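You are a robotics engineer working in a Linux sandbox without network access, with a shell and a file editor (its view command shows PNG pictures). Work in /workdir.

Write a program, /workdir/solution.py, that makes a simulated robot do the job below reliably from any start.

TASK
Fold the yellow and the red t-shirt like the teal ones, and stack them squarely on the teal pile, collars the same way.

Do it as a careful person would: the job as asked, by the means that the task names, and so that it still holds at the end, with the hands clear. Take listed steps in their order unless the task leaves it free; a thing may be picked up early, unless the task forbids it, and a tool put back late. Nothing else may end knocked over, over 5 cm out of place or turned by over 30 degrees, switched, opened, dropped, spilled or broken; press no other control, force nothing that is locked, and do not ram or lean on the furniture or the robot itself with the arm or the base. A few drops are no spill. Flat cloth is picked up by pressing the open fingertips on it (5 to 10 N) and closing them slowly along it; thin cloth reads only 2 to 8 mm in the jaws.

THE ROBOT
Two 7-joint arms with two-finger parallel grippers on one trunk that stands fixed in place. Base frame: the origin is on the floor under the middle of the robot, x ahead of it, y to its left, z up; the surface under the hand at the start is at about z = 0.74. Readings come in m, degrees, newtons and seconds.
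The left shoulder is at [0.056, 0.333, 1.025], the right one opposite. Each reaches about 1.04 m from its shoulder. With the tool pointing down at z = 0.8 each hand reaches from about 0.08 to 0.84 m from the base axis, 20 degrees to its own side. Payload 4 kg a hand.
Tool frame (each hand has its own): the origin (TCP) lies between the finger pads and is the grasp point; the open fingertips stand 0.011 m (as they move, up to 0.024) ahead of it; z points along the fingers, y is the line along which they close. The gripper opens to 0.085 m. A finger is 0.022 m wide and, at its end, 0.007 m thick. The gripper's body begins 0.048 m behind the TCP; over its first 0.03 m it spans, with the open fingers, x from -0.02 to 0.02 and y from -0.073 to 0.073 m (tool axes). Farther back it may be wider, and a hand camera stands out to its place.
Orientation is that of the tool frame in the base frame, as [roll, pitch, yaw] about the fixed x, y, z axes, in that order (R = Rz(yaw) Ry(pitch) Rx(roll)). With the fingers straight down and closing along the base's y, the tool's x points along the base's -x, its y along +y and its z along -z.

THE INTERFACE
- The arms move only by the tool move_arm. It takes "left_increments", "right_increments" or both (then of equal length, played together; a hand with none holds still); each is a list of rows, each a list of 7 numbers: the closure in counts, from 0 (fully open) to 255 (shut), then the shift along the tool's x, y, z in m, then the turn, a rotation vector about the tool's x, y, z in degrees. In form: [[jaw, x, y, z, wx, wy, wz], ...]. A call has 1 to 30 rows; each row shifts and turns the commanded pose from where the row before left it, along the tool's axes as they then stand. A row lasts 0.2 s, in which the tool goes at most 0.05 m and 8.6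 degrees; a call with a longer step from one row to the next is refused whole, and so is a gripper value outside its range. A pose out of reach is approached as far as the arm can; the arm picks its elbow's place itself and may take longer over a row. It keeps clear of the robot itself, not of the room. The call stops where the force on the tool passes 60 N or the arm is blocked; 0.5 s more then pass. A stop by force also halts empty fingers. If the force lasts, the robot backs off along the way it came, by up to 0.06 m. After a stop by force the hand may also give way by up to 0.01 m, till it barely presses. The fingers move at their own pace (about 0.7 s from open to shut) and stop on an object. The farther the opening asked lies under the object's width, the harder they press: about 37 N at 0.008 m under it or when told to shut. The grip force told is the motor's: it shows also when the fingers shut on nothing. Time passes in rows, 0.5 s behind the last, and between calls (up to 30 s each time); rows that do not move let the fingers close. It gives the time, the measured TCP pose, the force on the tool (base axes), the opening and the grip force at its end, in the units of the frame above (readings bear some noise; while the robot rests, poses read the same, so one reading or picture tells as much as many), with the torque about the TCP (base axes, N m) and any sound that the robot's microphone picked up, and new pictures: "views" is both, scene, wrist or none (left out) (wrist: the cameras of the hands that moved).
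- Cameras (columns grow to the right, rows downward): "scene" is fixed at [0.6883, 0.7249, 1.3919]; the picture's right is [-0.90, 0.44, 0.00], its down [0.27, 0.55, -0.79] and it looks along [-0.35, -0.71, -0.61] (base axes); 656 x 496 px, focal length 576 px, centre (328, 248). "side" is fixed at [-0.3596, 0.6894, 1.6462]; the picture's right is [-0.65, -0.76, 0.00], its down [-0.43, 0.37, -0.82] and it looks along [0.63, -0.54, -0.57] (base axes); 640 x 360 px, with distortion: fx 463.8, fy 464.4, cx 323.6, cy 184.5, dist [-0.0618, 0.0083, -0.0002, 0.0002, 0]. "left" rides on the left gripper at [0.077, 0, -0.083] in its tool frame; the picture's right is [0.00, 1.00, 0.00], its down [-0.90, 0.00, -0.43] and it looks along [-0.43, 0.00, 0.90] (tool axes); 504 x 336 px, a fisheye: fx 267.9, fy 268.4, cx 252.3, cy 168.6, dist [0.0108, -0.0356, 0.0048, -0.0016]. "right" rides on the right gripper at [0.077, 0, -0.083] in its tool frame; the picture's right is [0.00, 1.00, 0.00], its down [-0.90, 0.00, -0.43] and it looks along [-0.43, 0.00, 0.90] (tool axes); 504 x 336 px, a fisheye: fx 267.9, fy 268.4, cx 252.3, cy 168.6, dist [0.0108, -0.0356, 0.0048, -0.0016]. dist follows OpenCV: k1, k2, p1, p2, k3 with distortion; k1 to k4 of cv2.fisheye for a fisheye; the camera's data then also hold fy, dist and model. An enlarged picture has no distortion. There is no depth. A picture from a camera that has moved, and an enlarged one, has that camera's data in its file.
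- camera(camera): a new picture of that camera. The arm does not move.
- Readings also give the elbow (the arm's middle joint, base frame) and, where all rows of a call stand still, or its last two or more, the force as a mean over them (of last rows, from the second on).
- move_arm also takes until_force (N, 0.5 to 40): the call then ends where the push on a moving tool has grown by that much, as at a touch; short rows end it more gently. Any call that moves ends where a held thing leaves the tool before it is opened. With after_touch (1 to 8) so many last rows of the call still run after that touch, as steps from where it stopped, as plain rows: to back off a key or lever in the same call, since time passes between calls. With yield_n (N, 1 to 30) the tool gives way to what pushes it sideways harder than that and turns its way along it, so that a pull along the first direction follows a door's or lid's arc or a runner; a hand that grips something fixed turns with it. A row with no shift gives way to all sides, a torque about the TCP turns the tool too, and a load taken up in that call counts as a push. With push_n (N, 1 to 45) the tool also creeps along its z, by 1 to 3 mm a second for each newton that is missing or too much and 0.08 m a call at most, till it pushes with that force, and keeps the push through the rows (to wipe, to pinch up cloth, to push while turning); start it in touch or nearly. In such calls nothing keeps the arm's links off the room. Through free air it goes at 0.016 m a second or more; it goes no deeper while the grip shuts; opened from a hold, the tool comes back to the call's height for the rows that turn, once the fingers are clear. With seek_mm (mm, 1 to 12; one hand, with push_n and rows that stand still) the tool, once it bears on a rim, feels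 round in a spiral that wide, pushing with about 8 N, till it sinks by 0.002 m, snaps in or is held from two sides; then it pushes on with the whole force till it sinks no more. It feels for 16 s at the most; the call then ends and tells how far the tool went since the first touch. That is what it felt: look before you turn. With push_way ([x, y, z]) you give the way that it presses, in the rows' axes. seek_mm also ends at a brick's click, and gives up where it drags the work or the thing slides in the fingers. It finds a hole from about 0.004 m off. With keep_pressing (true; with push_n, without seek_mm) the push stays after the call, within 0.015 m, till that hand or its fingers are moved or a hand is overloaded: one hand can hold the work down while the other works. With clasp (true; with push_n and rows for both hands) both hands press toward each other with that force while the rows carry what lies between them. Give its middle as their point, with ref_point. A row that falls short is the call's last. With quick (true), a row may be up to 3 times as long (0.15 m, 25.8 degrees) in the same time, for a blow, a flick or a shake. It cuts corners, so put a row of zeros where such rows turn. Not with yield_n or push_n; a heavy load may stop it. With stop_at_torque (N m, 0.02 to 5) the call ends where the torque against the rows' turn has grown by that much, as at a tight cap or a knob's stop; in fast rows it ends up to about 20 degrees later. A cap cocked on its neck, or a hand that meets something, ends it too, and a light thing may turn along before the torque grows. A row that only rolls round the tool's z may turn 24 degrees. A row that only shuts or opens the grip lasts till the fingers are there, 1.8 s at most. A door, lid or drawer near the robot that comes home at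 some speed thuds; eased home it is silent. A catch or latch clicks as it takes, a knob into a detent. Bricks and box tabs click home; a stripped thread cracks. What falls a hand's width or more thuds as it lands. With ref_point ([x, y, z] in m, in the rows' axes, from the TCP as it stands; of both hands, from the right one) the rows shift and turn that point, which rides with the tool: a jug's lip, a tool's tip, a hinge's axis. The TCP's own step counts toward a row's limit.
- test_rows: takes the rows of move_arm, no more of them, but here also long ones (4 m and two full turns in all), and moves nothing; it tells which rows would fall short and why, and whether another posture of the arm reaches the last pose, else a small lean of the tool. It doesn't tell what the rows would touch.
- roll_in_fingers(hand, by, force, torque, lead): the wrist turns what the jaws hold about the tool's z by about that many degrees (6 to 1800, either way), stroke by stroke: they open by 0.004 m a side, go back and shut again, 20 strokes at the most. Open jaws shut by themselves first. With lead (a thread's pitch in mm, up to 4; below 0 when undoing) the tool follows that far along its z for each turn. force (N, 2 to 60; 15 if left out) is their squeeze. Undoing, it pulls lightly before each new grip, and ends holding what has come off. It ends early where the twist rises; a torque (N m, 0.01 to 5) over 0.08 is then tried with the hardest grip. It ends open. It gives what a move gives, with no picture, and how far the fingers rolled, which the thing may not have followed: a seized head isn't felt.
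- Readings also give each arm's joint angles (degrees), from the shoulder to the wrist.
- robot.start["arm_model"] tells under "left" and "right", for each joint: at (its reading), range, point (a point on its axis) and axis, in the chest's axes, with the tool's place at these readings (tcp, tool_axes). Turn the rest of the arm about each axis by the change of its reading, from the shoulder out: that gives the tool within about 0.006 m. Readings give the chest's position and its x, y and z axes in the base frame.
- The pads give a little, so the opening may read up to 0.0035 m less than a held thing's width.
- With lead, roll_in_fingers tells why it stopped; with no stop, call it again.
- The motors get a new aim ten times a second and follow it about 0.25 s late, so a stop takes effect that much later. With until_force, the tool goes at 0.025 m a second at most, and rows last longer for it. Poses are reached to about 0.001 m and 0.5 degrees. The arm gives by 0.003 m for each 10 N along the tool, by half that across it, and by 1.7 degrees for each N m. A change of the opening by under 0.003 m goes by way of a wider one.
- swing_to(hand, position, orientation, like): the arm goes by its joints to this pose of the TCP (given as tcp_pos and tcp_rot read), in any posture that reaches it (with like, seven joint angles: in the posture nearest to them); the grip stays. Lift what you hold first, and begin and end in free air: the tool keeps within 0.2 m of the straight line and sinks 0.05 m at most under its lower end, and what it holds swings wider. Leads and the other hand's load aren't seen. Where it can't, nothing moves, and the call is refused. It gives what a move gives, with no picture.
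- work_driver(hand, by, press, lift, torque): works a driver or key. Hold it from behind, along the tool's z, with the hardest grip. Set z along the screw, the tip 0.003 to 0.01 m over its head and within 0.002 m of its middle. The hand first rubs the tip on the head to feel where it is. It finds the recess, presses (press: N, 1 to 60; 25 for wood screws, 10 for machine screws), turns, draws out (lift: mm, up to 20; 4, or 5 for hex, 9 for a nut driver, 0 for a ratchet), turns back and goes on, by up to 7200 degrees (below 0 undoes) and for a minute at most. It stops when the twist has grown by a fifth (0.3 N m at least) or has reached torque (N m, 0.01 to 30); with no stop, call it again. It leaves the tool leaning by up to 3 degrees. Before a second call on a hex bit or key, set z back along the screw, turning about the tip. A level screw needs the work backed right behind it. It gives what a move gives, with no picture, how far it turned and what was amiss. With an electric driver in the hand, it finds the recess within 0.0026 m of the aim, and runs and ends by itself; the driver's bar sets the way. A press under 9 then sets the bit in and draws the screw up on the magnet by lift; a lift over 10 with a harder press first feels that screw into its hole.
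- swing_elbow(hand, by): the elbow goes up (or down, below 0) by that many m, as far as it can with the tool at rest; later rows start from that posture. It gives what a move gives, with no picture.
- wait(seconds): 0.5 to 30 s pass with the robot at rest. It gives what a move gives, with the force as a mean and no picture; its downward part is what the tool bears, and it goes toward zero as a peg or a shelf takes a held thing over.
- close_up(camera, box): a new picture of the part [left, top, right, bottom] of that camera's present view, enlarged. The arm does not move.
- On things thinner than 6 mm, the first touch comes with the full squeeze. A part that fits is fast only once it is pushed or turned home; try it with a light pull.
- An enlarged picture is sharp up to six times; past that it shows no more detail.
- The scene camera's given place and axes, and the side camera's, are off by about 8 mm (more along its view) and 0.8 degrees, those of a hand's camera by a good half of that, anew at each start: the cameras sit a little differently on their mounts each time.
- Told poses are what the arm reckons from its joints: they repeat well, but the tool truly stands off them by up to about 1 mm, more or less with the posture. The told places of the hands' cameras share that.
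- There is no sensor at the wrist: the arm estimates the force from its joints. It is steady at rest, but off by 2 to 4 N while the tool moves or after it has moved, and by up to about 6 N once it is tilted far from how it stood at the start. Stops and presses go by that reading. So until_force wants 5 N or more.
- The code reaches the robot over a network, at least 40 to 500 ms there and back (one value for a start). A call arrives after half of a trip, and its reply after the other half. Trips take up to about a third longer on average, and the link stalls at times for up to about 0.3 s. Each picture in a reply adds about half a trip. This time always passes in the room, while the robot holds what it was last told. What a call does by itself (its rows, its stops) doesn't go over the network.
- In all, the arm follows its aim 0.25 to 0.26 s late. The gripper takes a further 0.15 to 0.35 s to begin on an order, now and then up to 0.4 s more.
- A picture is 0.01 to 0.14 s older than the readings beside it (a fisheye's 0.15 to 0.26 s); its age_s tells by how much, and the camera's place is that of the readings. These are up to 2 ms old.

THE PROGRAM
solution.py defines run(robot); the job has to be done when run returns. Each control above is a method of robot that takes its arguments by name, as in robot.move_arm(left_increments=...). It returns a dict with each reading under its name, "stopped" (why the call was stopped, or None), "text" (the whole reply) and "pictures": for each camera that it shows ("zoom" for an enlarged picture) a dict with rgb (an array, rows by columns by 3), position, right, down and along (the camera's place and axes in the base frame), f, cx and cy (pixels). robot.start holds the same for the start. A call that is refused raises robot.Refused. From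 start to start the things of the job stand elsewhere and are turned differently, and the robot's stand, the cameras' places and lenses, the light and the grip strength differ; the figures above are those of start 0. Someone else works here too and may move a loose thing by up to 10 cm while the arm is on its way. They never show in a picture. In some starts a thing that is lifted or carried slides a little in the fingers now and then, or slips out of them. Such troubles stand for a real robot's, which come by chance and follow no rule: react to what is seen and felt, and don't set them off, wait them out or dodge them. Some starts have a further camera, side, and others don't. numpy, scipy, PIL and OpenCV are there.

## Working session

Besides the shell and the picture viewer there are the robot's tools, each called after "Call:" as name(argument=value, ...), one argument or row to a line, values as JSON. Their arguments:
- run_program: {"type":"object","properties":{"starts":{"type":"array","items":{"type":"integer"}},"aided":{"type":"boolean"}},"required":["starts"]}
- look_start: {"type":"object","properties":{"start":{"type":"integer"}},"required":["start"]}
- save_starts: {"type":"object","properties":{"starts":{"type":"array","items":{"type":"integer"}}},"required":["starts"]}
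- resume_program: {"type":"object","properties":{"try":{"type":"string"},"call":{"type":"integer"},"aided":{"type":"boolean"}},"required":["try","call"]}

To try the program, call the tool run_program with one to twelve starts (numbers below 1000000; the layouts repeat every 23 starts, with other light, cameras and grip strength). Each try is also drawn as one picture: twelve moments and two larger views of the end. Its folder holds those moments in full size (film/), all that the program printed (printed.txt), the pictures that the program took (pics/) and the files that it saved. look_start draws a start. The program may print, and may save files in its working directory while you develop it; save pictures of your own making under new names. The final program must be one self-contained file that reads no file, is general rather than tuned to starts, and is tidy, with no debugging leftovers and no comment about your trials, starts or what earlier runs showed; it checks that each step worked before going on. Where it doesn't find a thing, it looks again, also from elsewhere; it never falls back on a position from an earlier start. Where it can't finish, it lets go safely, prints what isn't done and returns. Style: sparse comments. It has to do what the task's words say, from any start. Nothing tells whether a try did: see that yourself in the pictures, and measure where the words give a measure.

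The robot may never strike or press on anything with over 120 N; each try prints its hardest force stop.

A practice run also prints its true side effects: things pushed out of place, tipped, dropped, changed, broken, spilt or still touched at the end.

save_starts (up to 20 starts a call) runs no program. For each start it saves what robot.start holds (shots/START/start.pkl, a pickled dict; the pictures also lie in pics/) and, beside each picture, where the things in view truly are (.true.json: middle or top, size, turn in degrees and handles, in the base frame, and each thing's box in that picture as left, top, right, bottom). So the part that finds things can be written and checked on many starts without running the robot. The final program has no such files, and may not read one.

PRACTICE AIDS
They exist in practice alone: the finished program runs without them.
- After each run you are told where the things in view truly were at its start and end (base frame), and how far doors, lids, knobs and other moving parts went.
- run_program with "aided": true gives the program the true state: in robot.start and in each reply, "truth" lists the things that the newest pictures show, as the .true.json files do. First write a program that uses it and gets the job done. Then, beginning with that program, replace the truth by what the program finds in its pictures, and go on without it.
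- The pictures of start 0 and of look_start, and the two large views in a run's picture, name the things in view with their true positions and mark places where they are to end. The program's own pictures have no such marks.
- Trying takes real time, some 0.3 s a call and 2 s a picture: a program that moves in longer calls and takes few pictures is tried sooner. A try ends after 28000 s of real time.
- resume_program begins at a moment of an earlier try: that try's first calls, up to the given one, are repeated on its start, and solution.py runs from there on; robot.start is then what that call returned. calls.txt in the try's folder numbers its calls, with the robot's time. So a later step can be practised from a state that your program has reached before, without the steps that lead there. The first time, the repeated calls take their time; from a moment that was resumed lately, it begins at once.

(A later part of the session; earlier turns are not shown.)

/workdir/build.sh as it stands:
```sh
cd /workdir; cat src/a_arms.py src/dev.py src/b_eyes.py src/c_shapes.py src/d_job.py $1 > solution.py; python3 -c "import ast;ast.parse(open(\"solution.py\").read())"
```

```bash
cd /workdir && cat src/d_job.py src/dev.py
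```

```text
class Job:
    def __init__(self, robot):
        self.arms = Arms(robot)
        DEV.arms = self.arms  # DEV
        self.eyes = Eyes(robot, self.arms)
        self.near = self.centre = self.pile = None
        self.pile_height = 0.04
        self.stacked = []

    def survey(self):
        """Finds the pile and a free place to work at, and feels the heights of both."""
        arms, eyes = self.arms, self.eyes
        for forward in (0.47, 0.38):
            if arms.swing({h: way((forward, 0.33 * SIDE[h]), 0.33, 0, (0, 0)) for h in HANDS}):
                break
        teal = eyes.search("teal")
        heaps = [eyes.search(colour) for colour in COLOURS]
        outer = max(heaps, key=lambda heap: heap.high[1])
        eyes.calibrate(LEFT, outer.colour, outer.centre)
        eyes.calibrate(RIGHT, "teal", teal.centre)
        self.find_pile(teal)
        self.near = self.pile.patch.low[0] - 0.01
        self.centre = eyes.middle = np.array(
            [self.near + 0.22, max(min(0, outer.high[1] - 0.27), self.pile.patch.high[1] + 0.3)])
        arms.table += self.feel((self.near + 0.15, self.pile.patch.high[1] + 0.18))
        self.pile_height = self.feel(self.pile.centre)
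        DEV.say("survey", arms.table, self.pile_height, self.centre)  # DEV

    def find_pile(self, last_seen):
        patch = self.eyes.look("teal", last_seen.low, last_seen.high, height=self.pile_height - 0.015)
        self.pile = Box(patch, self.pile and self.pile.angle)
        DEV.show("pile", patch, centre=self.pile.centre, size=np.array([self.pile.length, self.pile.width]))  # DEV

    def feel(self, spot):
        self.arms.travel({RIGHT: way(spot, 0.15, 0, (0, 0), 0)}, elbow_slack=0.15)
        self.arms.move({RIGHT: way(height=0.09)})
        self.arms.move({RIGHT: way(height=-0.04), "rows": 26}, until_force=7)
        height = self.arms.way[RIGHT][2]
        self.arms.move({RIGHT: way(height=0.15)})
        return height

    def look(self, colour, around=None):
        if around is None:
            return self.eyes.look(colour, (self.near, self.centre[1]), self.centre)
        return self.eyes.look(colour, around - 0.11, around + 0.11, height=0.012)

    def stance(self, grips, turn):
        middle = np.mean([edge for edge, _ in grips.values()], axis=0)
        stance = {}
        for hand, (edge, inward) in grips.items():
            distance = 2 * np.linalg.norm(edge - middle)
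            away = unit(edge - middle) * (distance < 0.3)
            stance[hand] = (self.arms.heading_for(hand, edge, inward, turn, away),
                            -away * np.interp(distance, (0.14, 0.22), (10, 0)))
        return stance

    def pinch(self, grips, stance, bite=0.03, gap=0.048, floor=0):
        """One finger presses on the cloth while the other sweeps its edge against it."""
        self.arms.travel({h: way(edge + inward * (bite - gap / 2), 0.13, *stance[h], gap)
                          for h, (edge, inward) in grips.items()})
        shut = {h: way(edge + inward * (bite - 0.002), gap=0) for h, (edge, inward) in grips.items()}
        self.arms.move(*({h: way(height=floor + height) for h in grips} for height in (0.025, 0, 0)),
                       {**shut, "rows": 6}, {"rows": 2})
        self.check_hold(grips)

    def check_hold(self, hands):
        if not all(map(self.arms.holds, hands)):
            raise Mishap("the cloth is not in the fingers")

    def let_go(self):
        """Lays down what still hangs from a hand, drawing it out from side to side."""
        arms = self.arms
        for hand in HANDS:
            if not arms.holds(hand) or arms.way[hand][2] < 0.17:
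                arms.move({hand: way(gap=0.04), "rows": 3}, {hand: way(height=max(arms.way[hand][2], 0.2))})
        carrying = [h for h in HANDS if arms.way[h][6] == 0]
        if len(carrying) == 2:
            shift = self.centre - (arms.at(LEFT) + arms.at(RIGHT)) / 2
            arms.move({h: way(arms.at(h) + shift, 0.4) for h in HANDS}, {h: way(height=0.15) for h in HANDS},
                      {h: way(gap=0.04) for h in HANDS})
        elif carrying:
            hand, other = HANDS if LEFT in carrying else HANDS[::-1]
            sideways = np.array([0, SIDE[hand]])
            arms.move({hand: way(height=0.5), other: way((0.42, self.centre[1] + 0.5 * SIDE[other]), 0.3, 0, (0, 0))},
                      {hand: way(self.centre - 0.22 * sideways, lean=(0, 0))},
                      {hand: way(self.centre + 0.25 * sideways, 0.01)}, {hand: way(gap=0.04)}, {hand: way(height=0.15)})

    def shove(self, start, goal, turn, floor=0):
        """Slides and turns cloth under the open fingertips."""
        arms = self.arms
        hand = min(HANDS, key=lambda h: max(np.linalg.norm(p - arms.shoulder[h][:2]) for p in (start, goal)))
        heading = bearing(start - arms.shoulder[hand][:2]) - turn / 3
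        arms.travel({hand: way(start, floor + 0.14, heading, (0, 0), OPEN)}, elbow_slack=0.15)
        arms.move({hand: way(height=floor + 0.045)})
        arms.move({hand: way(height=floor - 0.002), "rows": 10}, until_force=7)
        aside = [{hand: way((start[0], goal[1]))}] if abs(goal[1] - start[1]) > 0.2 else []
        arms.move(*aside, {hand: way(goal, heading=heading + turn), "rows": 3}, {"rows": 1},
                  {hand: way(height=floor + 0.13)})

    @staticmethod
    def share_out(grips):
        """Gives the grip that is farther left or ahead to the left hand."""
        return dict(zip(HANDS, sorted(grips, key=lambda grip: -grip[0] @ toward(75))))

    def lay(self, patch, grips, flip=False, sleeve_leads=False):
        """Lifts the cloth by two points, pulls it taut and draws it out over the table."""
        arms, grips = self.arms, self.share_out(grips)
        DEV.show("side" if sleeve_leads else "lay", patch, grips.values(), flip=flip)  # DEV
        between = grips[LEFT][0] - grips[RIGHT][0]
        outward = ((patch.centre - grips[LEFT][0]) @ across(between) > 0) != flip
        line = toward(90 if sleeve_leads or outward else 102)
        travel = across(line) * (-1 if outward else 1)
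        if sleeve_leads:
            end = self.centre + [0.035, 0] + 0.125 * travel
            # Stepping back on the way down lets the hanging sleeve land pointing outward.
            path = (0.4, 0.41), (0.04, 0.125), (0.075, 0.07), (0.125, 0.014), (0, 0.008)
        else:
            end = self.centre + ([0.26, 0] if outward else [-0.14, -0.06])
            path = (0.47, 0.45), (0.035, 0.04), (0, 0.008)
        turn = wrap(bearing(line) - bearing(between))
        stance = self.stance(grips, turn)
        self.pinch(grips, stance, 0.03 if sleeve_leads else 0.035)

        def both(span, back, height, gap=KEEP):
            return {h: way(end - back * travel + SIDE[h] * span / 2 * line, height, stance[h][0] + turn,
                           -SIDE[h] * line * np.linalg.norm(stance[h][1]), gap) for h in HANDS}

        def measured_span():
            return np.linalg.norm(arms.at(LEFT) - arms.at(RIGHT))

        arms.move({h: way(height=0.09) for h in HANDS}, both(measured_span() - 0.015, 0.34, 0.46))
        arms.move(both(0.58, 0.34, 0.46), until_force=5)
        self.check_hold(HANDS)
        span = measured_span() - 0.008
        DEV.say("span", span)  # DEV
        arms.move(*(both(span, *point) for point in path))
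        arms.move({**both(span, 0, 0.008, 0.045), "rows": 2}, {"rows": 1}, both(span, -0.01, 0.11))
        return arms.at(LEFT), arms.at(RIGHT)

    def lay_by_side(self, shirt, sign):
        inward = -sign * shirt.side
        hem = shirt.hem_corner(sign)[0] + 0.016
        edges = (hem, sign * shirt.edge(sign, [hem])[0]), shirt.shoulder(sign) + [-0.016, sign * 0.022]
        return self.lay(shirt.patch, [(shirt.place(edge), inward) for edge in edges],
                        shirt.patch.shows_print(), sleeve_leads=True)

    def open_further(self, shirt, held):
        patch = shirt.patch
        sides = [sign for sign in (1, -1) if shirt.side_is_open(sign)]
        ends = patch.diameter()
        askew = wrap(90 - bearing(ends[0] - ends[1]), 180)
        if np.linalg.norm(patch.centre - self.centre) > (0.2 if held or sides else 0.1):
            return self.shove(patch.centre, self.centre, askew)
        if sides:
            return self.lay_by_side(shirt, max(sides, key=lambda sign: shirt.side_support(sign).sum()
                                               + 20 * sign * shirt.sleeve_tip(sign)[1] * abs(shirt.side[0]) + sign * shirt.side[1]))
        if held:
            corners = patch.far_corners(*held)
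            if np.linalg.norm(held[0] - held[1]) > 0.43:
                # Held by opposite corners, the cloth lies doubled; two neighbouring ones open it.
                corners = max(zip(held, corners), key=lambda pair: abs((pair[1] - pair[0])[0]))
            if np.linalg.norm(corners[0] - corners[1]) > 0.15:
                return self.lay(patch, map(patch.grip, corners))
        if abs(askew) > 50:
            return self.shove(patch.centre, self.centre, askew)
        return self.lay(patch, map(patch.grip, ends))

    def spread(self, colour):
        """Returns the shirt once it lies flat, face down and crosswise before the robot."""
        held = None
        for _ in range(7):
            shirt = Shirt(self.look(colour))
            DEV.say("fit", shirt.angle, shirt.cover, shirt.spill, *[x for g in (1, -1) for x in (shirt.side_support(g), shirt.sleeve_tip(g))])  # DEV
            in_place = abs(shirt.along[0]) < 0.35 and np.linalg.norm(shirt.patch.centre - self.centre) < 0.13
            if shirt.is_flat() and in_place and not shirt.patch.shows_print():
                return shirt
            try:
                held = self.open_further(shirt, held)
            except Mishap as mishap:
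                DEV.say("MISHAP", mishap)  # DEV
                if max(self.arms.way[h][2] for h in HANDS) > 0.17:
                    held = None
                self.let_go()
        raise Mishap("it does not come to lie flat")

    def fold(self, grips, reaches):
        """Carries edges over in an arc, each as far from where it lay as its reach says."""
        arms = self.arms
        self.pinch(grips, self.stance(grips, 0))
        arc, push, lift = [{}, {}, {}, {}], {}, {}
        for hand, (edge, inward) in grips.items():
            start, goal = arms.at(hand), edge + reaches[hand] * inward
            distance = np.linalg.norm(goal - start)
            for step, share, rise, lean in zip(arc, (0.16, 0.5, 0.83, 1), (0.26, 0.39, 0.26, 0), (0, 15, 30, 35)):
                step[hand] = way(start + share * (goal - start), 0.014 + rise * distance, lean=-lean * inward)
            push[hand], lift[hand] = way(goal + 0.03 * inward), way(goal + 0.04 * inward, 0.11)
        arms.move(*arc)
        self.check_hold(grips)
        arms.move({**{h: way(gap=0.028) for h in grips}, "rows": 2}, {"rows": 1}, push, lift)

    def fold_side(self, shirt, sign, folded):
        half_width = self.pile.width / 2 + 0.003
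        for attempt in range(4):
            hem = shirt.hem_corner(sign)[0].clip(-0.01, 0.01) + 0.017
            tip = shirt.sleeve_tip(sign) * [1, sign]
            parts = [(u, v, less) for u, v, less in ((hem, shirt.edge(sign, [hem])[0], 0.028), (*tip, 0.043))
                     if v > half_width + 0.025]
            edge = shirt.edge(sign, np.arange(0.02, 0.39, 0.02))
            grips = [(shirt.place((u, sign * v)), -sign * shirt.side, max(2 * (v - half_width) - less, 0.07))
                     for u, v, less in parts]
            DEV.show("fold", shirt.patch, [g[:2] for g in grips], [shirt.place(OUTLINE)], edge=edge[::3])  # DEV
            if not parts or attempt == 3:
                break
            grips = self.share_out(grips) if len(grips) == 2 else {LEFT if grips[0][0][1] > 0 else RIGHT: grips[0]}
            try:
                self.fold({h: grip[:2] for h, grip in grips.items()}, {h: grip[2] for h, grip in grips.items()})
            except Mishap as mishap:
                DEV.say("MISHAP", mishap)  # DEV
                self.let_go()
            shirt = Shirt(self.look(shirt.patch.colour), shirt, folded)
        if abs(edge - half_width).max() > 0.025:
            raise Mishap("a side is folded askew")
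        return shirt

    def draw_nearer(self, shirt, sign):
        """Drags the shirt by its folded side till the far sleeve is within easy reach."""
        spots = shirt.place([(0.07, sign * 0.07), (0.33, sign * 0.07)])
        distance = min(shirt.place(shirt.sleeve_tip(-sign))[0] - 0.71, spots[:, 0].min() - self.near - 0.04)
        if distance < 0.03:
            return shirt
        spots = dict(zip(HANDS, sorted(spots, key=lambda spot: -spot[1])))
        self.arms.travel({h: way(spots[h], 0.13, 0, (0, 0), OPEN) for h in HANDS})
        self.arms.move(*({h: way(height=height) for h in HANDS} for height in (0.03, 0.002, 0.002)),
                       {**{h: way(spots[h] - [distance, 0]) for h in HANDS}, "rows": 5}, {"rows": 1},
                       {h: way(height=0.11) for h in HANDS})
        return Shirt(self.look(shirt.patch.colour), Frame(shirt.origin - [distance, 0], shirt.angle), [sign])

    def fold_sides(self, shirt):
        near = -int(np.sign(shirt.side[0]))
        shirt = self.draw_nearer(self.fold_side(shirt, near, [near]), near)
        shirt = self.fold_side(shirt, -near, [1, -1])
        return Box(shirt.patch, shirt.angle)

    def fold_in_half(self, box):
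        for _ in range(3):
            if box.length < COLLAR_TIP[0] - 0.04:
                break
            hand = LEFT if box.centre[1] > 0 else RIGHT
            try:
                self.fold({hand: (box.origin, box.along)}, {hand: 2 * (box.length - self.pile.length) - 0.015})
            except Mishap as mishap:
                DEV.say("MISHAP", mishap)  # DEV
                self.let_go()
            box = Box(self.look(box.patch.colour, box.place((0.3, 0))), box.angle)
            DEV.show("packet", box.patch, size=np.array([box.length, box.width, box.overhang]))  # DEV
        if abs(box.length + 0.01 - self.pile.length) > 0.03 or box.overhang > 0.025:
            raise Mishap("the cross fold is askew")
        return box

    def carry(self, packet):
        """Lifts the packet by the corners of its cross fold and turns it over onto the pile."""
        arms, pile = self.arms, self.pile
        top = self.pile_height + 0.022 * len(self.stacked)
        path = [(pile.length + 0.02, 0.26), (pile.length + 0.02, 0.21), (pile.length - 0.01, 0.185),
                (0.14, 0.12), (0.075, 0.055), (0.05, 0.02)]
        half = packet.width / 2 - 0.024
        turn = wrap(pile.angle + 180 - packet.angle)

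        def both(length, height, gap=KEEP):
            return {h: way(pile.place((length, SIDE[h] * half)), top + height, pile.angle - 90, gap=gap) for h in HANDS}

        slant = next((a for a in range(40, 60, 2) if not any(
            arms.strain(LEFT, both(*point)[LEFT][:3] + [0, 0, arms.table], -a * pile.side) for point in path)), 60)
        grips = {h: (packet.place((0, -SIDE[h] * half)), packet.along) for h in HANDS}
        DEV.show("carry", packet.patch, grips.values(), size=np.array([packet.length, packet.width, packet.overhang]), slant=slant)  # DEV
        heading = pile.angle - 90 - turn
        self.pinch(grips, {LEFT: (heading, slant * packet.side), RIGHT: (heading, -20 * packet.side)}, 0.038, 0.055, 0.002)
        arms.move(*({h: way(arms.at(h) + on * packet.along, height) for h in HANDS}
                    for on, height in ((0.055, 0.135), (0.13, top + path[0][1]))), both(*path[0]), {"rows": 2})
        self.check_hold(HANDS)
        arms.move(*(both(*point) for point in path[1:]))
        arms.move({**both(0.035, 0.022, 0.035), "rows": 3}, both(0.01, 0.024), both(0.01, 0.09), both(0.1, 0.16))

    def stack(self, packet):
        colour = packet.patch.colour
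        goal = np.array([self.near + 0.15, self.centre[1] - 0.04])
        self.shove(packet.centre, goal, wrap(self.pile.angle + 180 - packet.angle))
        if not self.stacked:
            self.find_pile(self.pile.patch)
        self.carry(Box(self.look(colour, goal), self.pile.angle + 180))
        pile, floor = self.pile, self.pile_height + 0.008 * len(self.stacked)
        for attempt in range(3):
            box = Box(self.eyes.look(colour, pile.patch.low, pile.patch.high, height=self.pile_height + 0.02 * len(self.stacked) + 0.012), pile.angle)
            DEV.show("placed", box.patch, lines=[pile.place([(0, pile.width / 2), (0, -pile.width / 2), (pile.length, -pile.width / 2), (pile.length, pile.width / 2)])], size=np.array([box.length, box.width, box.overhang]), off=box.centre - pile.centre, turn=box.angle - pile.angle)  # DEV
            if attempt == 0:
                self.pat(box, floor)
            elif attempt == 1 and (np.linalg.norm(box.centre - pile.centre) > 0.01 or abs(box.angle - pile.angle) > 4):
                self.shove(box.centre, pile.centre, pile.angle - box.angle, floor)
            else:
                break
        self.stacked.append(colour)

    def pat(self, box, floor):
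        arms = self.arms
        arms.travel({RIGHT: way(box.place((0.02, 0)), floor + 0.12, box.angle, (0, 0), OPEN)}, elbow_slack=0.15)
        for aside in (0.028, -0.028):
            arms.move({RIGHT: way(box.place((0.018, aside)), floor + 0.06)}, {RIGHT: way(height=floor + 0.03)})
            arms.move({RIGHT: way(height=floor - 0.005), "rows": 7}, until_force=8)
            arms.move({RIGHT: way(height=floor + 0.07)})

    def do(self, colour):
        for _ in range(1):
            try:
                return self.stack(self.fold_in_half(self.fold_sides(self.spread(colour))))
            except Mishap as mishap:
                DEV.say("MISHAP", mishap)  # DEV
                self.let_go()
        raise Mishap(f"the {colour} t-shirt could not be folded")


def run(robot):
    robot = DEV.wrap(robot)  # DEV
    job = Job(robot)
    try:
        job.survey()
        for colour in COLOURS:
            job.do(colour)
    except Exception:
        DEV.say(traceback.format_exc())
import os, pickle, time, traceback
cv2.setNumThreads(1);np.set_printoptions(suppress=True,precision=3,linewidth=200)
class Dev:
    def __init__(s):
        s.f=None;s.truth={};s.n=0;s.calls=0;s.t0=time.time();s.last=None;s.k=0
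        try: s.start=int(os.getcwd().split('start')[-1])
        except Exception: s.start=-1
    def say(s,*a):
        if s.start<0: return
        if s.f is None: s.f=open('log.txt','w',buffering=1)
        print(*[np.round(x,3).tolist() if isinstance(x,(np.ndarray,float,np.floating)) else x for x in a],file=s.f)
    def view(s,hand,picture,low,high,level,tint,pixel):
        s.last=(picture,low,high,level,tint,pixel)
    def show(s,tag,patch,marks=(),lines=(),**extra):
        if s.start<0: return
        s.k+=1;name=f'v{s.k:02d}_{tag}';v=patch.view;im=v.rgb[...,::-1].copy()
        px=lambda p:tuple(int(round(q)) for q in ((np.array(p)-v.low)/v.pixel)[::-1])
        for l in lines: cv2.polylines(im,[np.array([px(p) for p in l])],True,(255,255,255),1,cv2.LINE_AA)
        for p,n in marks: cv2.circle(im,px(p),5,(255,60,0),2);cv2.line(im,px(p),px(p+0.03*np.array(n)),(255,60,0),2)
        r=np.ptp(patch.outline,axis=0).max()/2+0.04;c=(patch.low+patch.high)/2;a,b=np.array(px(c-r))+200,np.array(px(c+r))+200
        cv2.imwrite(name+'.jpg',np.pad(im,((200,200),(200,200),(0,0)))[max(a[1],0):b[1],max(a[0],0):b[0]])
        pickle.dump(dict(view=s.last,truth=s.truth,colour=patch.colour,**extra),open(name+'.pkl','wb'))
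        s.say('SHOW',name,patch.colour,'call',s.calls,*[x for kv in extra.items() for x in kv],'top',s.truth.get(patch.colour,{}).get('top_z'))
    def wrap(s,robot):
        class P:
            start=robot.start;Refused=robot.Refused
            def __getattr__(p,name):
                def f(**k):
                    try: st=getattr(robot,name)(**k)
                    except robot.Refused as e: s.say('REFUSED',name,str(e));raise
                    s.calls+=1
                    for t in st.get('truth') or []: s.truth[t['name'].split()[0]+(str(round(t['centre'][2],2)) if 'teal' in t['name'] else '')]=t
                    if name=='move_arm':
                        s.say(f"  [{s.calls}] n{len(k.get('left_increments') or k.get('right_increments'))} t={st['time']} real={time.time()-s.t0:.0f}",*[f"{h[0]} {np.round(st[h+'_tcp_pos'],3)} e{np.round((st[h+'_tcp_pos']-s.arms.pose[h][0])*1000).astype(int)} w{st[h+'_gripper_width']*1000:.1f} F{np.round(st[h+'_contact_force']).astype(int)} q{np.round(st[h+'_joint angles']).astype(int)}" for h in ('left','right') if h+'_increments' in k],
                          *[l[:200] for l in st['text'].split('\n') if not l.startswith(('left_','right_','time','chest','left joints','right joints','truth'))])
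                    if name=='swing_to': s.say(f"  [{s.calls}] swing t={st['time']}",k['hand'],np.round(k['like']),np.round(st[k['hand']+'_joint angles']),st['stopped'])
                    return st
                return f
        return P()
DEV=Dev()
```

```bash
cd /workdir && sh build.sh && wc -l solution.py
```

```text
921 solution.py
```

Call:
run_program(
  starts=[24,25,26,30],
  aided=true,
)

```text
start 24: the program ran to its end; ended at 240 s after 92 calls; force stops 0; side effects: none; picture: runs/020_start24/film.png
truly, at the start (base frame, m): yellow t-shirt middle [0.526, 0.305, 0.766], its own corners (two of the hem, then the upper outer ends) [[0.541, 0.293, 0.741], [0.525, 0.358, 0.741], [0.515, 0.399, 0.745], [0.568, 0.215, 0.741]], the middle of its top edge [0.559, 0.415, 0.741], 24% lying open; red t-shirt middle [0.749, -0.368, 0.766], its own corners (two of the hem, then the upper outer ends) [[0.766, -0.359, 0.741], [0.7, -0.347, 0.741], [0.658, -0.34, 0.745], [0.848, -0.365, 0.741]], the middle of its top edge [0.661, -0.293, 0.741], 24% lying open; folded teal t-shirt middle [0.435, -0.385, 0.771], turned -89.0 degrees; folded teal t-shirt middle [0.445, -0.38, 0.75], turned -91.0 degrees
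truly, at the end (base frame, m): yellow t-shirt middle [0.631, 0.026, 0.744], its own corners (two of the hem, then the upper outer ends) [[0.844, -0.119, 0.742], [0.543, -0.216, 0.749], [0.371, 0.045, 0.748], [0.802, 0.209, 0.747]], the middle of its top edge [0.574, 0.198, 0.742], 91% lying open; red t-shirt middle [0.749, -0.368, 0.766], its own corners (two of the hem, then the upper outer ends) [[0.766, -0.359, 0.741], [0.7, -0.347, 0.741], [0.658, -0.34, 0.745], [0.848, -0.365, 0.741]], the middle of its top edge [0.661, -0.293, 0.741], 24% lying open

start 25: the program ran to its end; ended at 251 s after 90 calls; force stops 0; side effects: none; picture: runs/020_start25/film.png
truly, at the start (base frame, m): yellow t-shirt middle [0.634, 0.244, 0.766], its own corners (two of the hem, then the upper outer ends) [[0.653, 0.242, 0.741], [0.605, 0.288, 0.741], [0.574, 0.317, 0.745], [0.717, 0.19, 0.741]], the middle of its top edge [0.603, 0.354, 0.741], 24% lying open; red t-shirt middle [0.797, -0.461, 0.766], its own corners (two of the hem, then the upper outer ends) [[0.816, -0.467, 0.741], [0.778, -0.412, 0.741], [0.754, -0.377, 0.745], [0.868, -0.53, 0.741]], the middle of its top edge [0.79, -0.347, 0.741], 24% lying open; folded teal t-shirt middle [0.485, -0.484, 0.771], turned -89.0 degrees; folded teal t-shirt middle [0.495, -0.48, 0.75], turned -91.0 degrees
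truly, at the end (base frame, m): yellow t-shirt middle [0.596, -0.016, 0.745], its own corners (two of the hem, then the upper outer ends) [[0.729, -0.228, 0.745], [0.437, -0.201, 0.752], [0.389, 0.123, 0.755], [0.838, 0.046, 0.743]], the middle of its top edge [0.613, 0.161, 0.746], 88% lying open; red t-shirt middle [0.797, -0.461, 0.766], its own corners (two of the hem, then the upper outer ends) [[0.816, -0.467, 0.741], [0.778, -0.412, 0.741], [0.754, -0.377, 0.745], [0.868, -0.53, 0.741]], the middle of its top edge [0.79, -0.347, 0.741], 24% lying open; folded teal t-shirt middle [0.485, -0.484, 0.771], turned -89.0 degrees; folded teal t-shirt middle [0.495, -0.48, 0.75], turned -91.0 degrees

start 26: the program ran to its end; ended at 297 s after 115 calls; force stops 0; side effects: none; picture: runs/020_start26/film.png
truly, at the start (base frame, m): yellow t-shirt middle [0.482, 0.319, 0.766], its own corners (two of the hem, then the upper outer ends) [[0.497, 0.307, 0.741], [0.481, 0.372, 0.741], [0.471, 0.413, 0.745], [0.525, 0.229, 0.741]], the middle of its top edge [0.515, 0.429, 0.741], 24% lying open; red t-shirt middle [0.756, -0.397, 0.766], its own corners (two of the hem, then the upper outer ends) [[0.775, -0.398, 0.741], [0.725, -0.354, 0.741], [0.693, -0.326, 0.745], [0.841, -0.447, 0.741]], the middle of its top edge [0.72, -0.288, 0.741], 24% lying open; folded teal t-shirt middle [0.435, -0.385, 0.771], turned -89.0 degrees; folded teal t-shirt middle [0.445, -0.381, 0.75], turned -91.0 degrees
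truly, at the end (base frame, m): yellow t-shirt middle [0.514, 0.038, 0.748], its own corners (two of the hem, then the upper outer ends) [[0.623, -0.155, 0.749], [0.478, -0.189, 0.749], [0.531, 0.148, 0.751], [0.488, 0.141, 0.757]], the middle of its top edge [0.444, 0.214, 0.742], 58% lying open; red t-shirt middle [0.756, -0.397, 0.766], its own corners (two of the hem, then the upper outer ends) [[0.775, -0.398, 0.741], [0.725, -0.354, 0.741], [0.693, -0.326, 0.745], [0.841, -0.447, 0.741]], the middle of its top edge [0.72, -0.288, 0.741], 24% lying open

start 30: the program ran to its end; ended at 253 s after 91 calls; force stops 0; side effects: none; picture: runs/020_start30/film.png
truly, at the start (base frame, m): yellow t-shirt middle [0.394, 0.291, 0.766], its own corners (two of the hem, then the upper outer ends) [[0.413, 0.287, 0.741], [0.371, 0.339, 0.741], [0.344, 0.372, 0.745], [0.47, 0.228, 0.741]], the middle of its top edge [0.378, 0.405, 0.741], 24% lying open; red t-shirt middle [0.64, -0.368, 0.766], its own corners (two of the hem, then the upper outer ends) [[0.658, -0.362, 0.741], [0.595, -0.34, 0.741], [0.555, -0.327, 0.745], [0.738, -0.381, 0.741]], the middle of its top edge [0.565, -0.281, 0.741], 24% lying open; folded teal t-shirt middle [0.335, -0.385, 0.771], turned -89.0 degrees
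truly, at the end (base frame, m): yellow t-shirt middle [0.419, 0.032, 0.746], its own corners (two of the hem, then the upper outer ends) [[0.575, -0.175, 0.744], [0.327, -0.201, 0.751], [0.303, 0.13, 0.754], [0.609, 0.178, 0.748]], the middle of its top edge [0.356, 0.211, 0.742], 71% lying open; red t-shirt middle [0.64, -0.368, 0.766], its own corners (two of the hem, then the upper outer ends) [[0.658, -0.362, 0.741], [0.595, -0.34, 0.741], [0.555, -0.327, 0.745], [0.738, -0.381, 0.741]], the middle of its top edge [0.565, -0.281, 0.741], 24% lying open; folded teal t-shirt middle [0.335, -0.385, 0.771], turned -89.0 degrees; folded teal t-shirt middle [0.345, -0.381, 0.75], turned -91.0 degrees
```

```bash
cd /workdir && for s in 24 25 26 30; do echo == $s; grep -v '^  \[' runs/020_start$s/log.txt | cut -c1-220; done
```

```text
== 24
calib left [0.0, -0.004]
calib right [-0.007, 0.002]
SHOW v01_pile teal call 18 centre [0.433, -0.383] size [0.22, 0.179] top None
survey 0.74 0.04 [0.53, 0.009]
fit 25.412 0.212 0.0 [0.0, 0.0, 0.0] [0.388, 0.029] [1.0, 0.0, 0.0] [0.334, -0.23]
fit 17.462 0.228 0.0 [0.0, 0.0, 0.0] [0.389, 0.039] [1.0, 0.0, 0.0] [0.335, -0.226]
SHOW v02_lay yellow call 37 flip False top 0.797
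span 0.273
fit 29.224 0.842 0.0 [0.875, 0.0, 0.892] [0.318, 0.194] [0.0, 0.0, 0.054] [0.299, -0.212]
SHOW v03_lay yellow call 46 flip False top 0.781
span 0.268
fit 10.564 0.984 0.0 [1.0, 0.923, 0.892] [0.362, 0.185] [0.25, 1.0, 0.568] [0.291, -0.207]
SHOW v04_side yellow call 55 flip False top 0.762
span 0.379
fit 86.813 0.745 0.0 [0.812, 0.385, 0.0] [0.399, 0.107] [0.312, 0.577, 0.919] [0.343, -0.23]
SHOW v05_lay yellow call 64 flip False top 0.774
span 0.373
fit 94.717 0.898 0.01 [0.0, 0.962, 0.378] [0.278, 0.247] [0.0, 1.0, 0.973] [0.342, -0.209]
SHOW v06_lay yellow call 74 flip False top 0.769
span 0.35
fit 77.133 0.885 0.006 [1.0, 0.0, 0.378] [0.337, 0.235] [0.188, 0.0, 0.324] [0.338, -0.237]
SHOW v07_lay yellow call 84 flip False top 0.775
span 0.364
MISHAP it does not come to lie flat
Traceback (most recent call last):
  File "solution.py", line 919, in run
    job.do(colour)
    ~~~~~~^^^^^^^^
  File "solution.py", line 910, in do
    raise Mishap(f"the {colour} t-shirt could not be folded")
<run_path>.Mishap: the yellow t-shirt could not be folded

== 25
calib left [0.0, 0.004]
calib right [0.003, 0.001]
SHOW v01_pile teal call 18 centre [0.483, -0.485] size [0.222, 0.181] top None
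survey 0.74 0.039 [0.578, 0.0]
fit 56.598 0.215 0.0 [0.0, 0.0, 0.0] [0.386, 0.032] [1.0, 0.0, 0.0] [0.334, -0.23]
fit 20.481 0.235 0.0 [0.0, 0.0, 0.0] [0.387, 0.036] [1.0, 0.0, 0.0] [0.345, -0.224]
SHOW v02_lay yellow call 37 flip False top 0.799
span 0.28
fit 32.604 0.919 0.004 [1.0, 0.731, 0.919] [0.31, 0.226] [0.0, 0.692, 0.216] [0.278, -0.222]
SHOW v03_side yellow call 45 flip False top 0.775
span 0.387
fit 77.42 0.718 0.0 [0.812, 0.385, 0.0] [0.396, 0.109] [0.375, 1.0, 0.973] [0.342, -0.228]
SHOW v04_lay yellow call 54 flip False top 0.781
span 0.371
fit 110.557 0.877 0.005 [1.0, 0.0, 0.757] [0.331, 0.235] [1.0, 0.0, 0.784] [0.369, -0.236]
SHOW v05_lay yellow call 63 flip False top 0.772
span 0.336
fit 81.179 0.838 0.0 [1.0, 0.0, 0.703] [0.333, 0.21] [0.0, 0.0, 0.486] [0.345, -0.232]
SHOW v06_lay yellow call 73 flip False top 0.777
span 0.382
fit 111.841 0.912 0.001 [1.0, 0.0, 0.838] [0.329, 0.247] [0.5, 0.0, 0.838] [0.34, -0.23]
SHOW v07_lay yellow call 81 flip False top 0.77
span 0.362
MISHAP it does not come to lie flat
Traceback (most recent call last):
  File "solution.py", line 919, in run
    job.do(colour)
    ~~~~~~^^^^^^^^
  File "solution.py", line 910, in do
    raise Mishap(f"the {colour} t-shirt could not be folded")
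<run_path>.Mishap: the yellow t-shirt could not be folded

== 26
calib left [-0.003, 0.003]
calib right [-0.004, -0.001]
SHOW v01_pile teal call 18 centre [0.435, -0.384] size [0.224, 0.183] top None
survey 0.74 0.04 [0.53, 0.011]
fit 24.746 0.218 0.0 [0.0, 0.0, 0.0] [0.386, 0.033] [1.0, 0.0, 0.0] [0.334, -0.231]
fit 12.727 0.246 0.0 [0.0, 0.0, 0.0] [0.383, 0.049] [1.0, 0.0, 0.0] [0.331, -0.229]
SHOW v02_lay yellow call 37 flip False top 0.799
span 0.297
fit 30.038 0.923 0.001 [0.75, 1.0, 1.0] [0.282, 0.197] [0.0, 0.308, 0.405] [0.295, -0.21]
SHOW v03_side yellow call 46 flip False top 0.78
span 0.374
fit 91.328 0.873 0.0 [0.938, 0.808, 0.0] [0.341, 0.148] [1.0, 1.0, 1.0] [0.346, -0.237]
SHOW v04_side yellow call 54 flip False top 0.776
span 0.399
fit 88.468 0.842 0.0 [1.0, 1.0, 1.0] [0.343, 0.231] [0.688, 0.731, 0.0] [0.378, -0.119]
SHOW v05_lay yellow call 65 flip False top 0.781
span 0.373
fit 87.938 0.956 0.024 [0.0, 1.0, 1.0] [0.35, 0.219] [0.0, 1.0, 0.054] [0.251, -0.251]
SHOW v06_lay yellow call 73 flip False top 0.775
span 0.371
fit 105.491 0.981 0.007 [1.0, 0.962, 0.946] [0.319, 0.259] [0.875, 1.0, 1.0] [0.338, -0.232]
SHOW v07_fold yellow call 81 edge [0.146, 0.149, 0.152, 0.16, 0.224, 0.26, 0.183] top 0.764
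SHOW v08_fold yellow call 89 edge [0.096, 0.102, 0.104, 0.105, 0.094, 0.098, 0.1] top 0.773
SHOW v09_fold yellow call 93 edge [0.154, 0.154, 0.154, 0.152, 0.202, 0.231, 0.185] top 0.772
SHOW v10_fold yellow call 100 edge [0.12, 0.127, 0.132, 0.131, 0.126, 0.129, 0.127] top 0.777
SHOW v11_fold yellow call 107 edge [0.116, 0.123, 0.126, 0.128, 0.128, 0.127, 0.122] top 0.772
SHOW v12_fold yellow call 115 edge [0.124, 0.129, 0.132, 0.132, 0.131, 0.127, 0.124] top 0.771
MISHAP a side is folded askew
Traceback (most recent call last):
  File "solution.py", line 919, in run
    job.do(colour)
    ~~~~~~^^^^^^^^
  File "solution.py", line 910, in do
    raise Mishap(f"the {colour} t-shirt could not be folded")
<run_path>.Mishap: the yellow t-shirt could not be folded

== 30
calib left [0.003, -0.0]
calib right [0.0, -0.002]
SHOW v01_pile teal call 20 centre [0.333, -0.385] size [0.221, 0.179] top None
survey 0.74 0.04 [0.429, 0.009]
fit 49.303 0.215 0.0 [0.0, 0.0, 0.0] [0.387, 0.032] [1.0, 0.0, 0.0] [0.334, -0.23]
fit 179.3 0.302 0.0 [0.0, 1.0, 0.541] [0.1, 0.149] [0.0, 0.385, 0.0] [0.078, -0.1]
SHOW v02_lay yellow call 39 flip False top 0.798
span 0.282
fit 30.773 0.871 0.001 [1.0, 0.654, 0.946] [0.318, 0.206] [0.0, 0.0, 0.297] [0.303, -0.214]
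SHOW v03_side yellow call 48 flip False top 0.779
span 0.395
fit 85.984 0.672 0.0 [0.5, 0.0, 0.0] [0.414, 0.083] [0.375, 0.0, 0.946] [0.341, -0.23]
SHOW v04_lay yellow call 56 flip False top 0.776
span 0.355
fit 106.041 0.917 0.001 [1.0, 0.0, 0.784] [0.323, 0.244] [1.0, 0.654, 0.378] [0.346, -0.227]
SHOW v05_side yellow call 65 flip False top 0.77
span 0.387
fit 91.703 0.759 0.0 [0.562, 1.0, 1.0] [0.337, 0.231] [0.0, 0.577, 0.0] [0.387, -0.1]
SHOW v06_lay yellow call 75 flip False top 0.781
span 0.37
fit 92.438 0.929 0.002 [1.0, 0.077, 0.946] [0.338, 0.234] [1.0, 0.0, 0.784] [0.305, -0.235]
SHOW v07_side yellow call 83 flip False top 0.774
span 0.388
MISHAP it does not come to lie flat
Traceback (most recent call last):
  File "solution.py", line 919, in run
    job.do(colour)
    ~~~~~~^^^^^^^^
  File "solution.py", line 910, in do
    raise Mishap(f"the {colour} t-shirt could not be folded")
<run_path>.Mishap: the yellow t-shirt could not be folded
```

```bash
cd /workdir && cat montage.py; ls runs/020_start*/v*.jpg | wc -l; python3 montage.py tmp/m.png 8 240 $(for s in 24 25 26 30; do ls runs/020_start$s/v*.jpg | head -8; done)
```

```text
import sys,cv2,numpy as np
def montage(files,out,cols=3,w=520,labels=None):
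    ims=[]
    for i,f in enumerate(files):
        im=cv2.imread(f) if isinstance(f,str) else f
        if im is None: continue
        im=cv2.resize(im,(w,int(im.shape[0]*w/im.shape[1])),interpolation=cv2.INTER_AREA if im.shape[1]>w else cv2.INTER_CUBIC)
        lab=labels[i] if labels else (f[-34:] if isinstance(f,str) else str(i))
        cv2.putText(im,lab,(3,14),0,0.45,(0,0,0),3);cv2.putText(im,lab,(3,14),0,0.45,(255,255,255),1)
        ims.append(im)
    rows=[]
    for i in range(0,len(ims),cols):
        r=ims[i:i+cols];h=max(a.shape[0] for a in r)
        R=np.zeros((h,w*cols,3),np.uint8)
        for j,a in enumerate(r): R[:a.shape[0],j*w:(j+1)*w]=a
        rows.append(R)
    cv2.imwrite(out,np.vstack(rows))
if __name__=='__main__':
    montage(sys.argv[4:],sys.argv[1],int(sys.argv[2]),int(sys.argv[3]))
33
```

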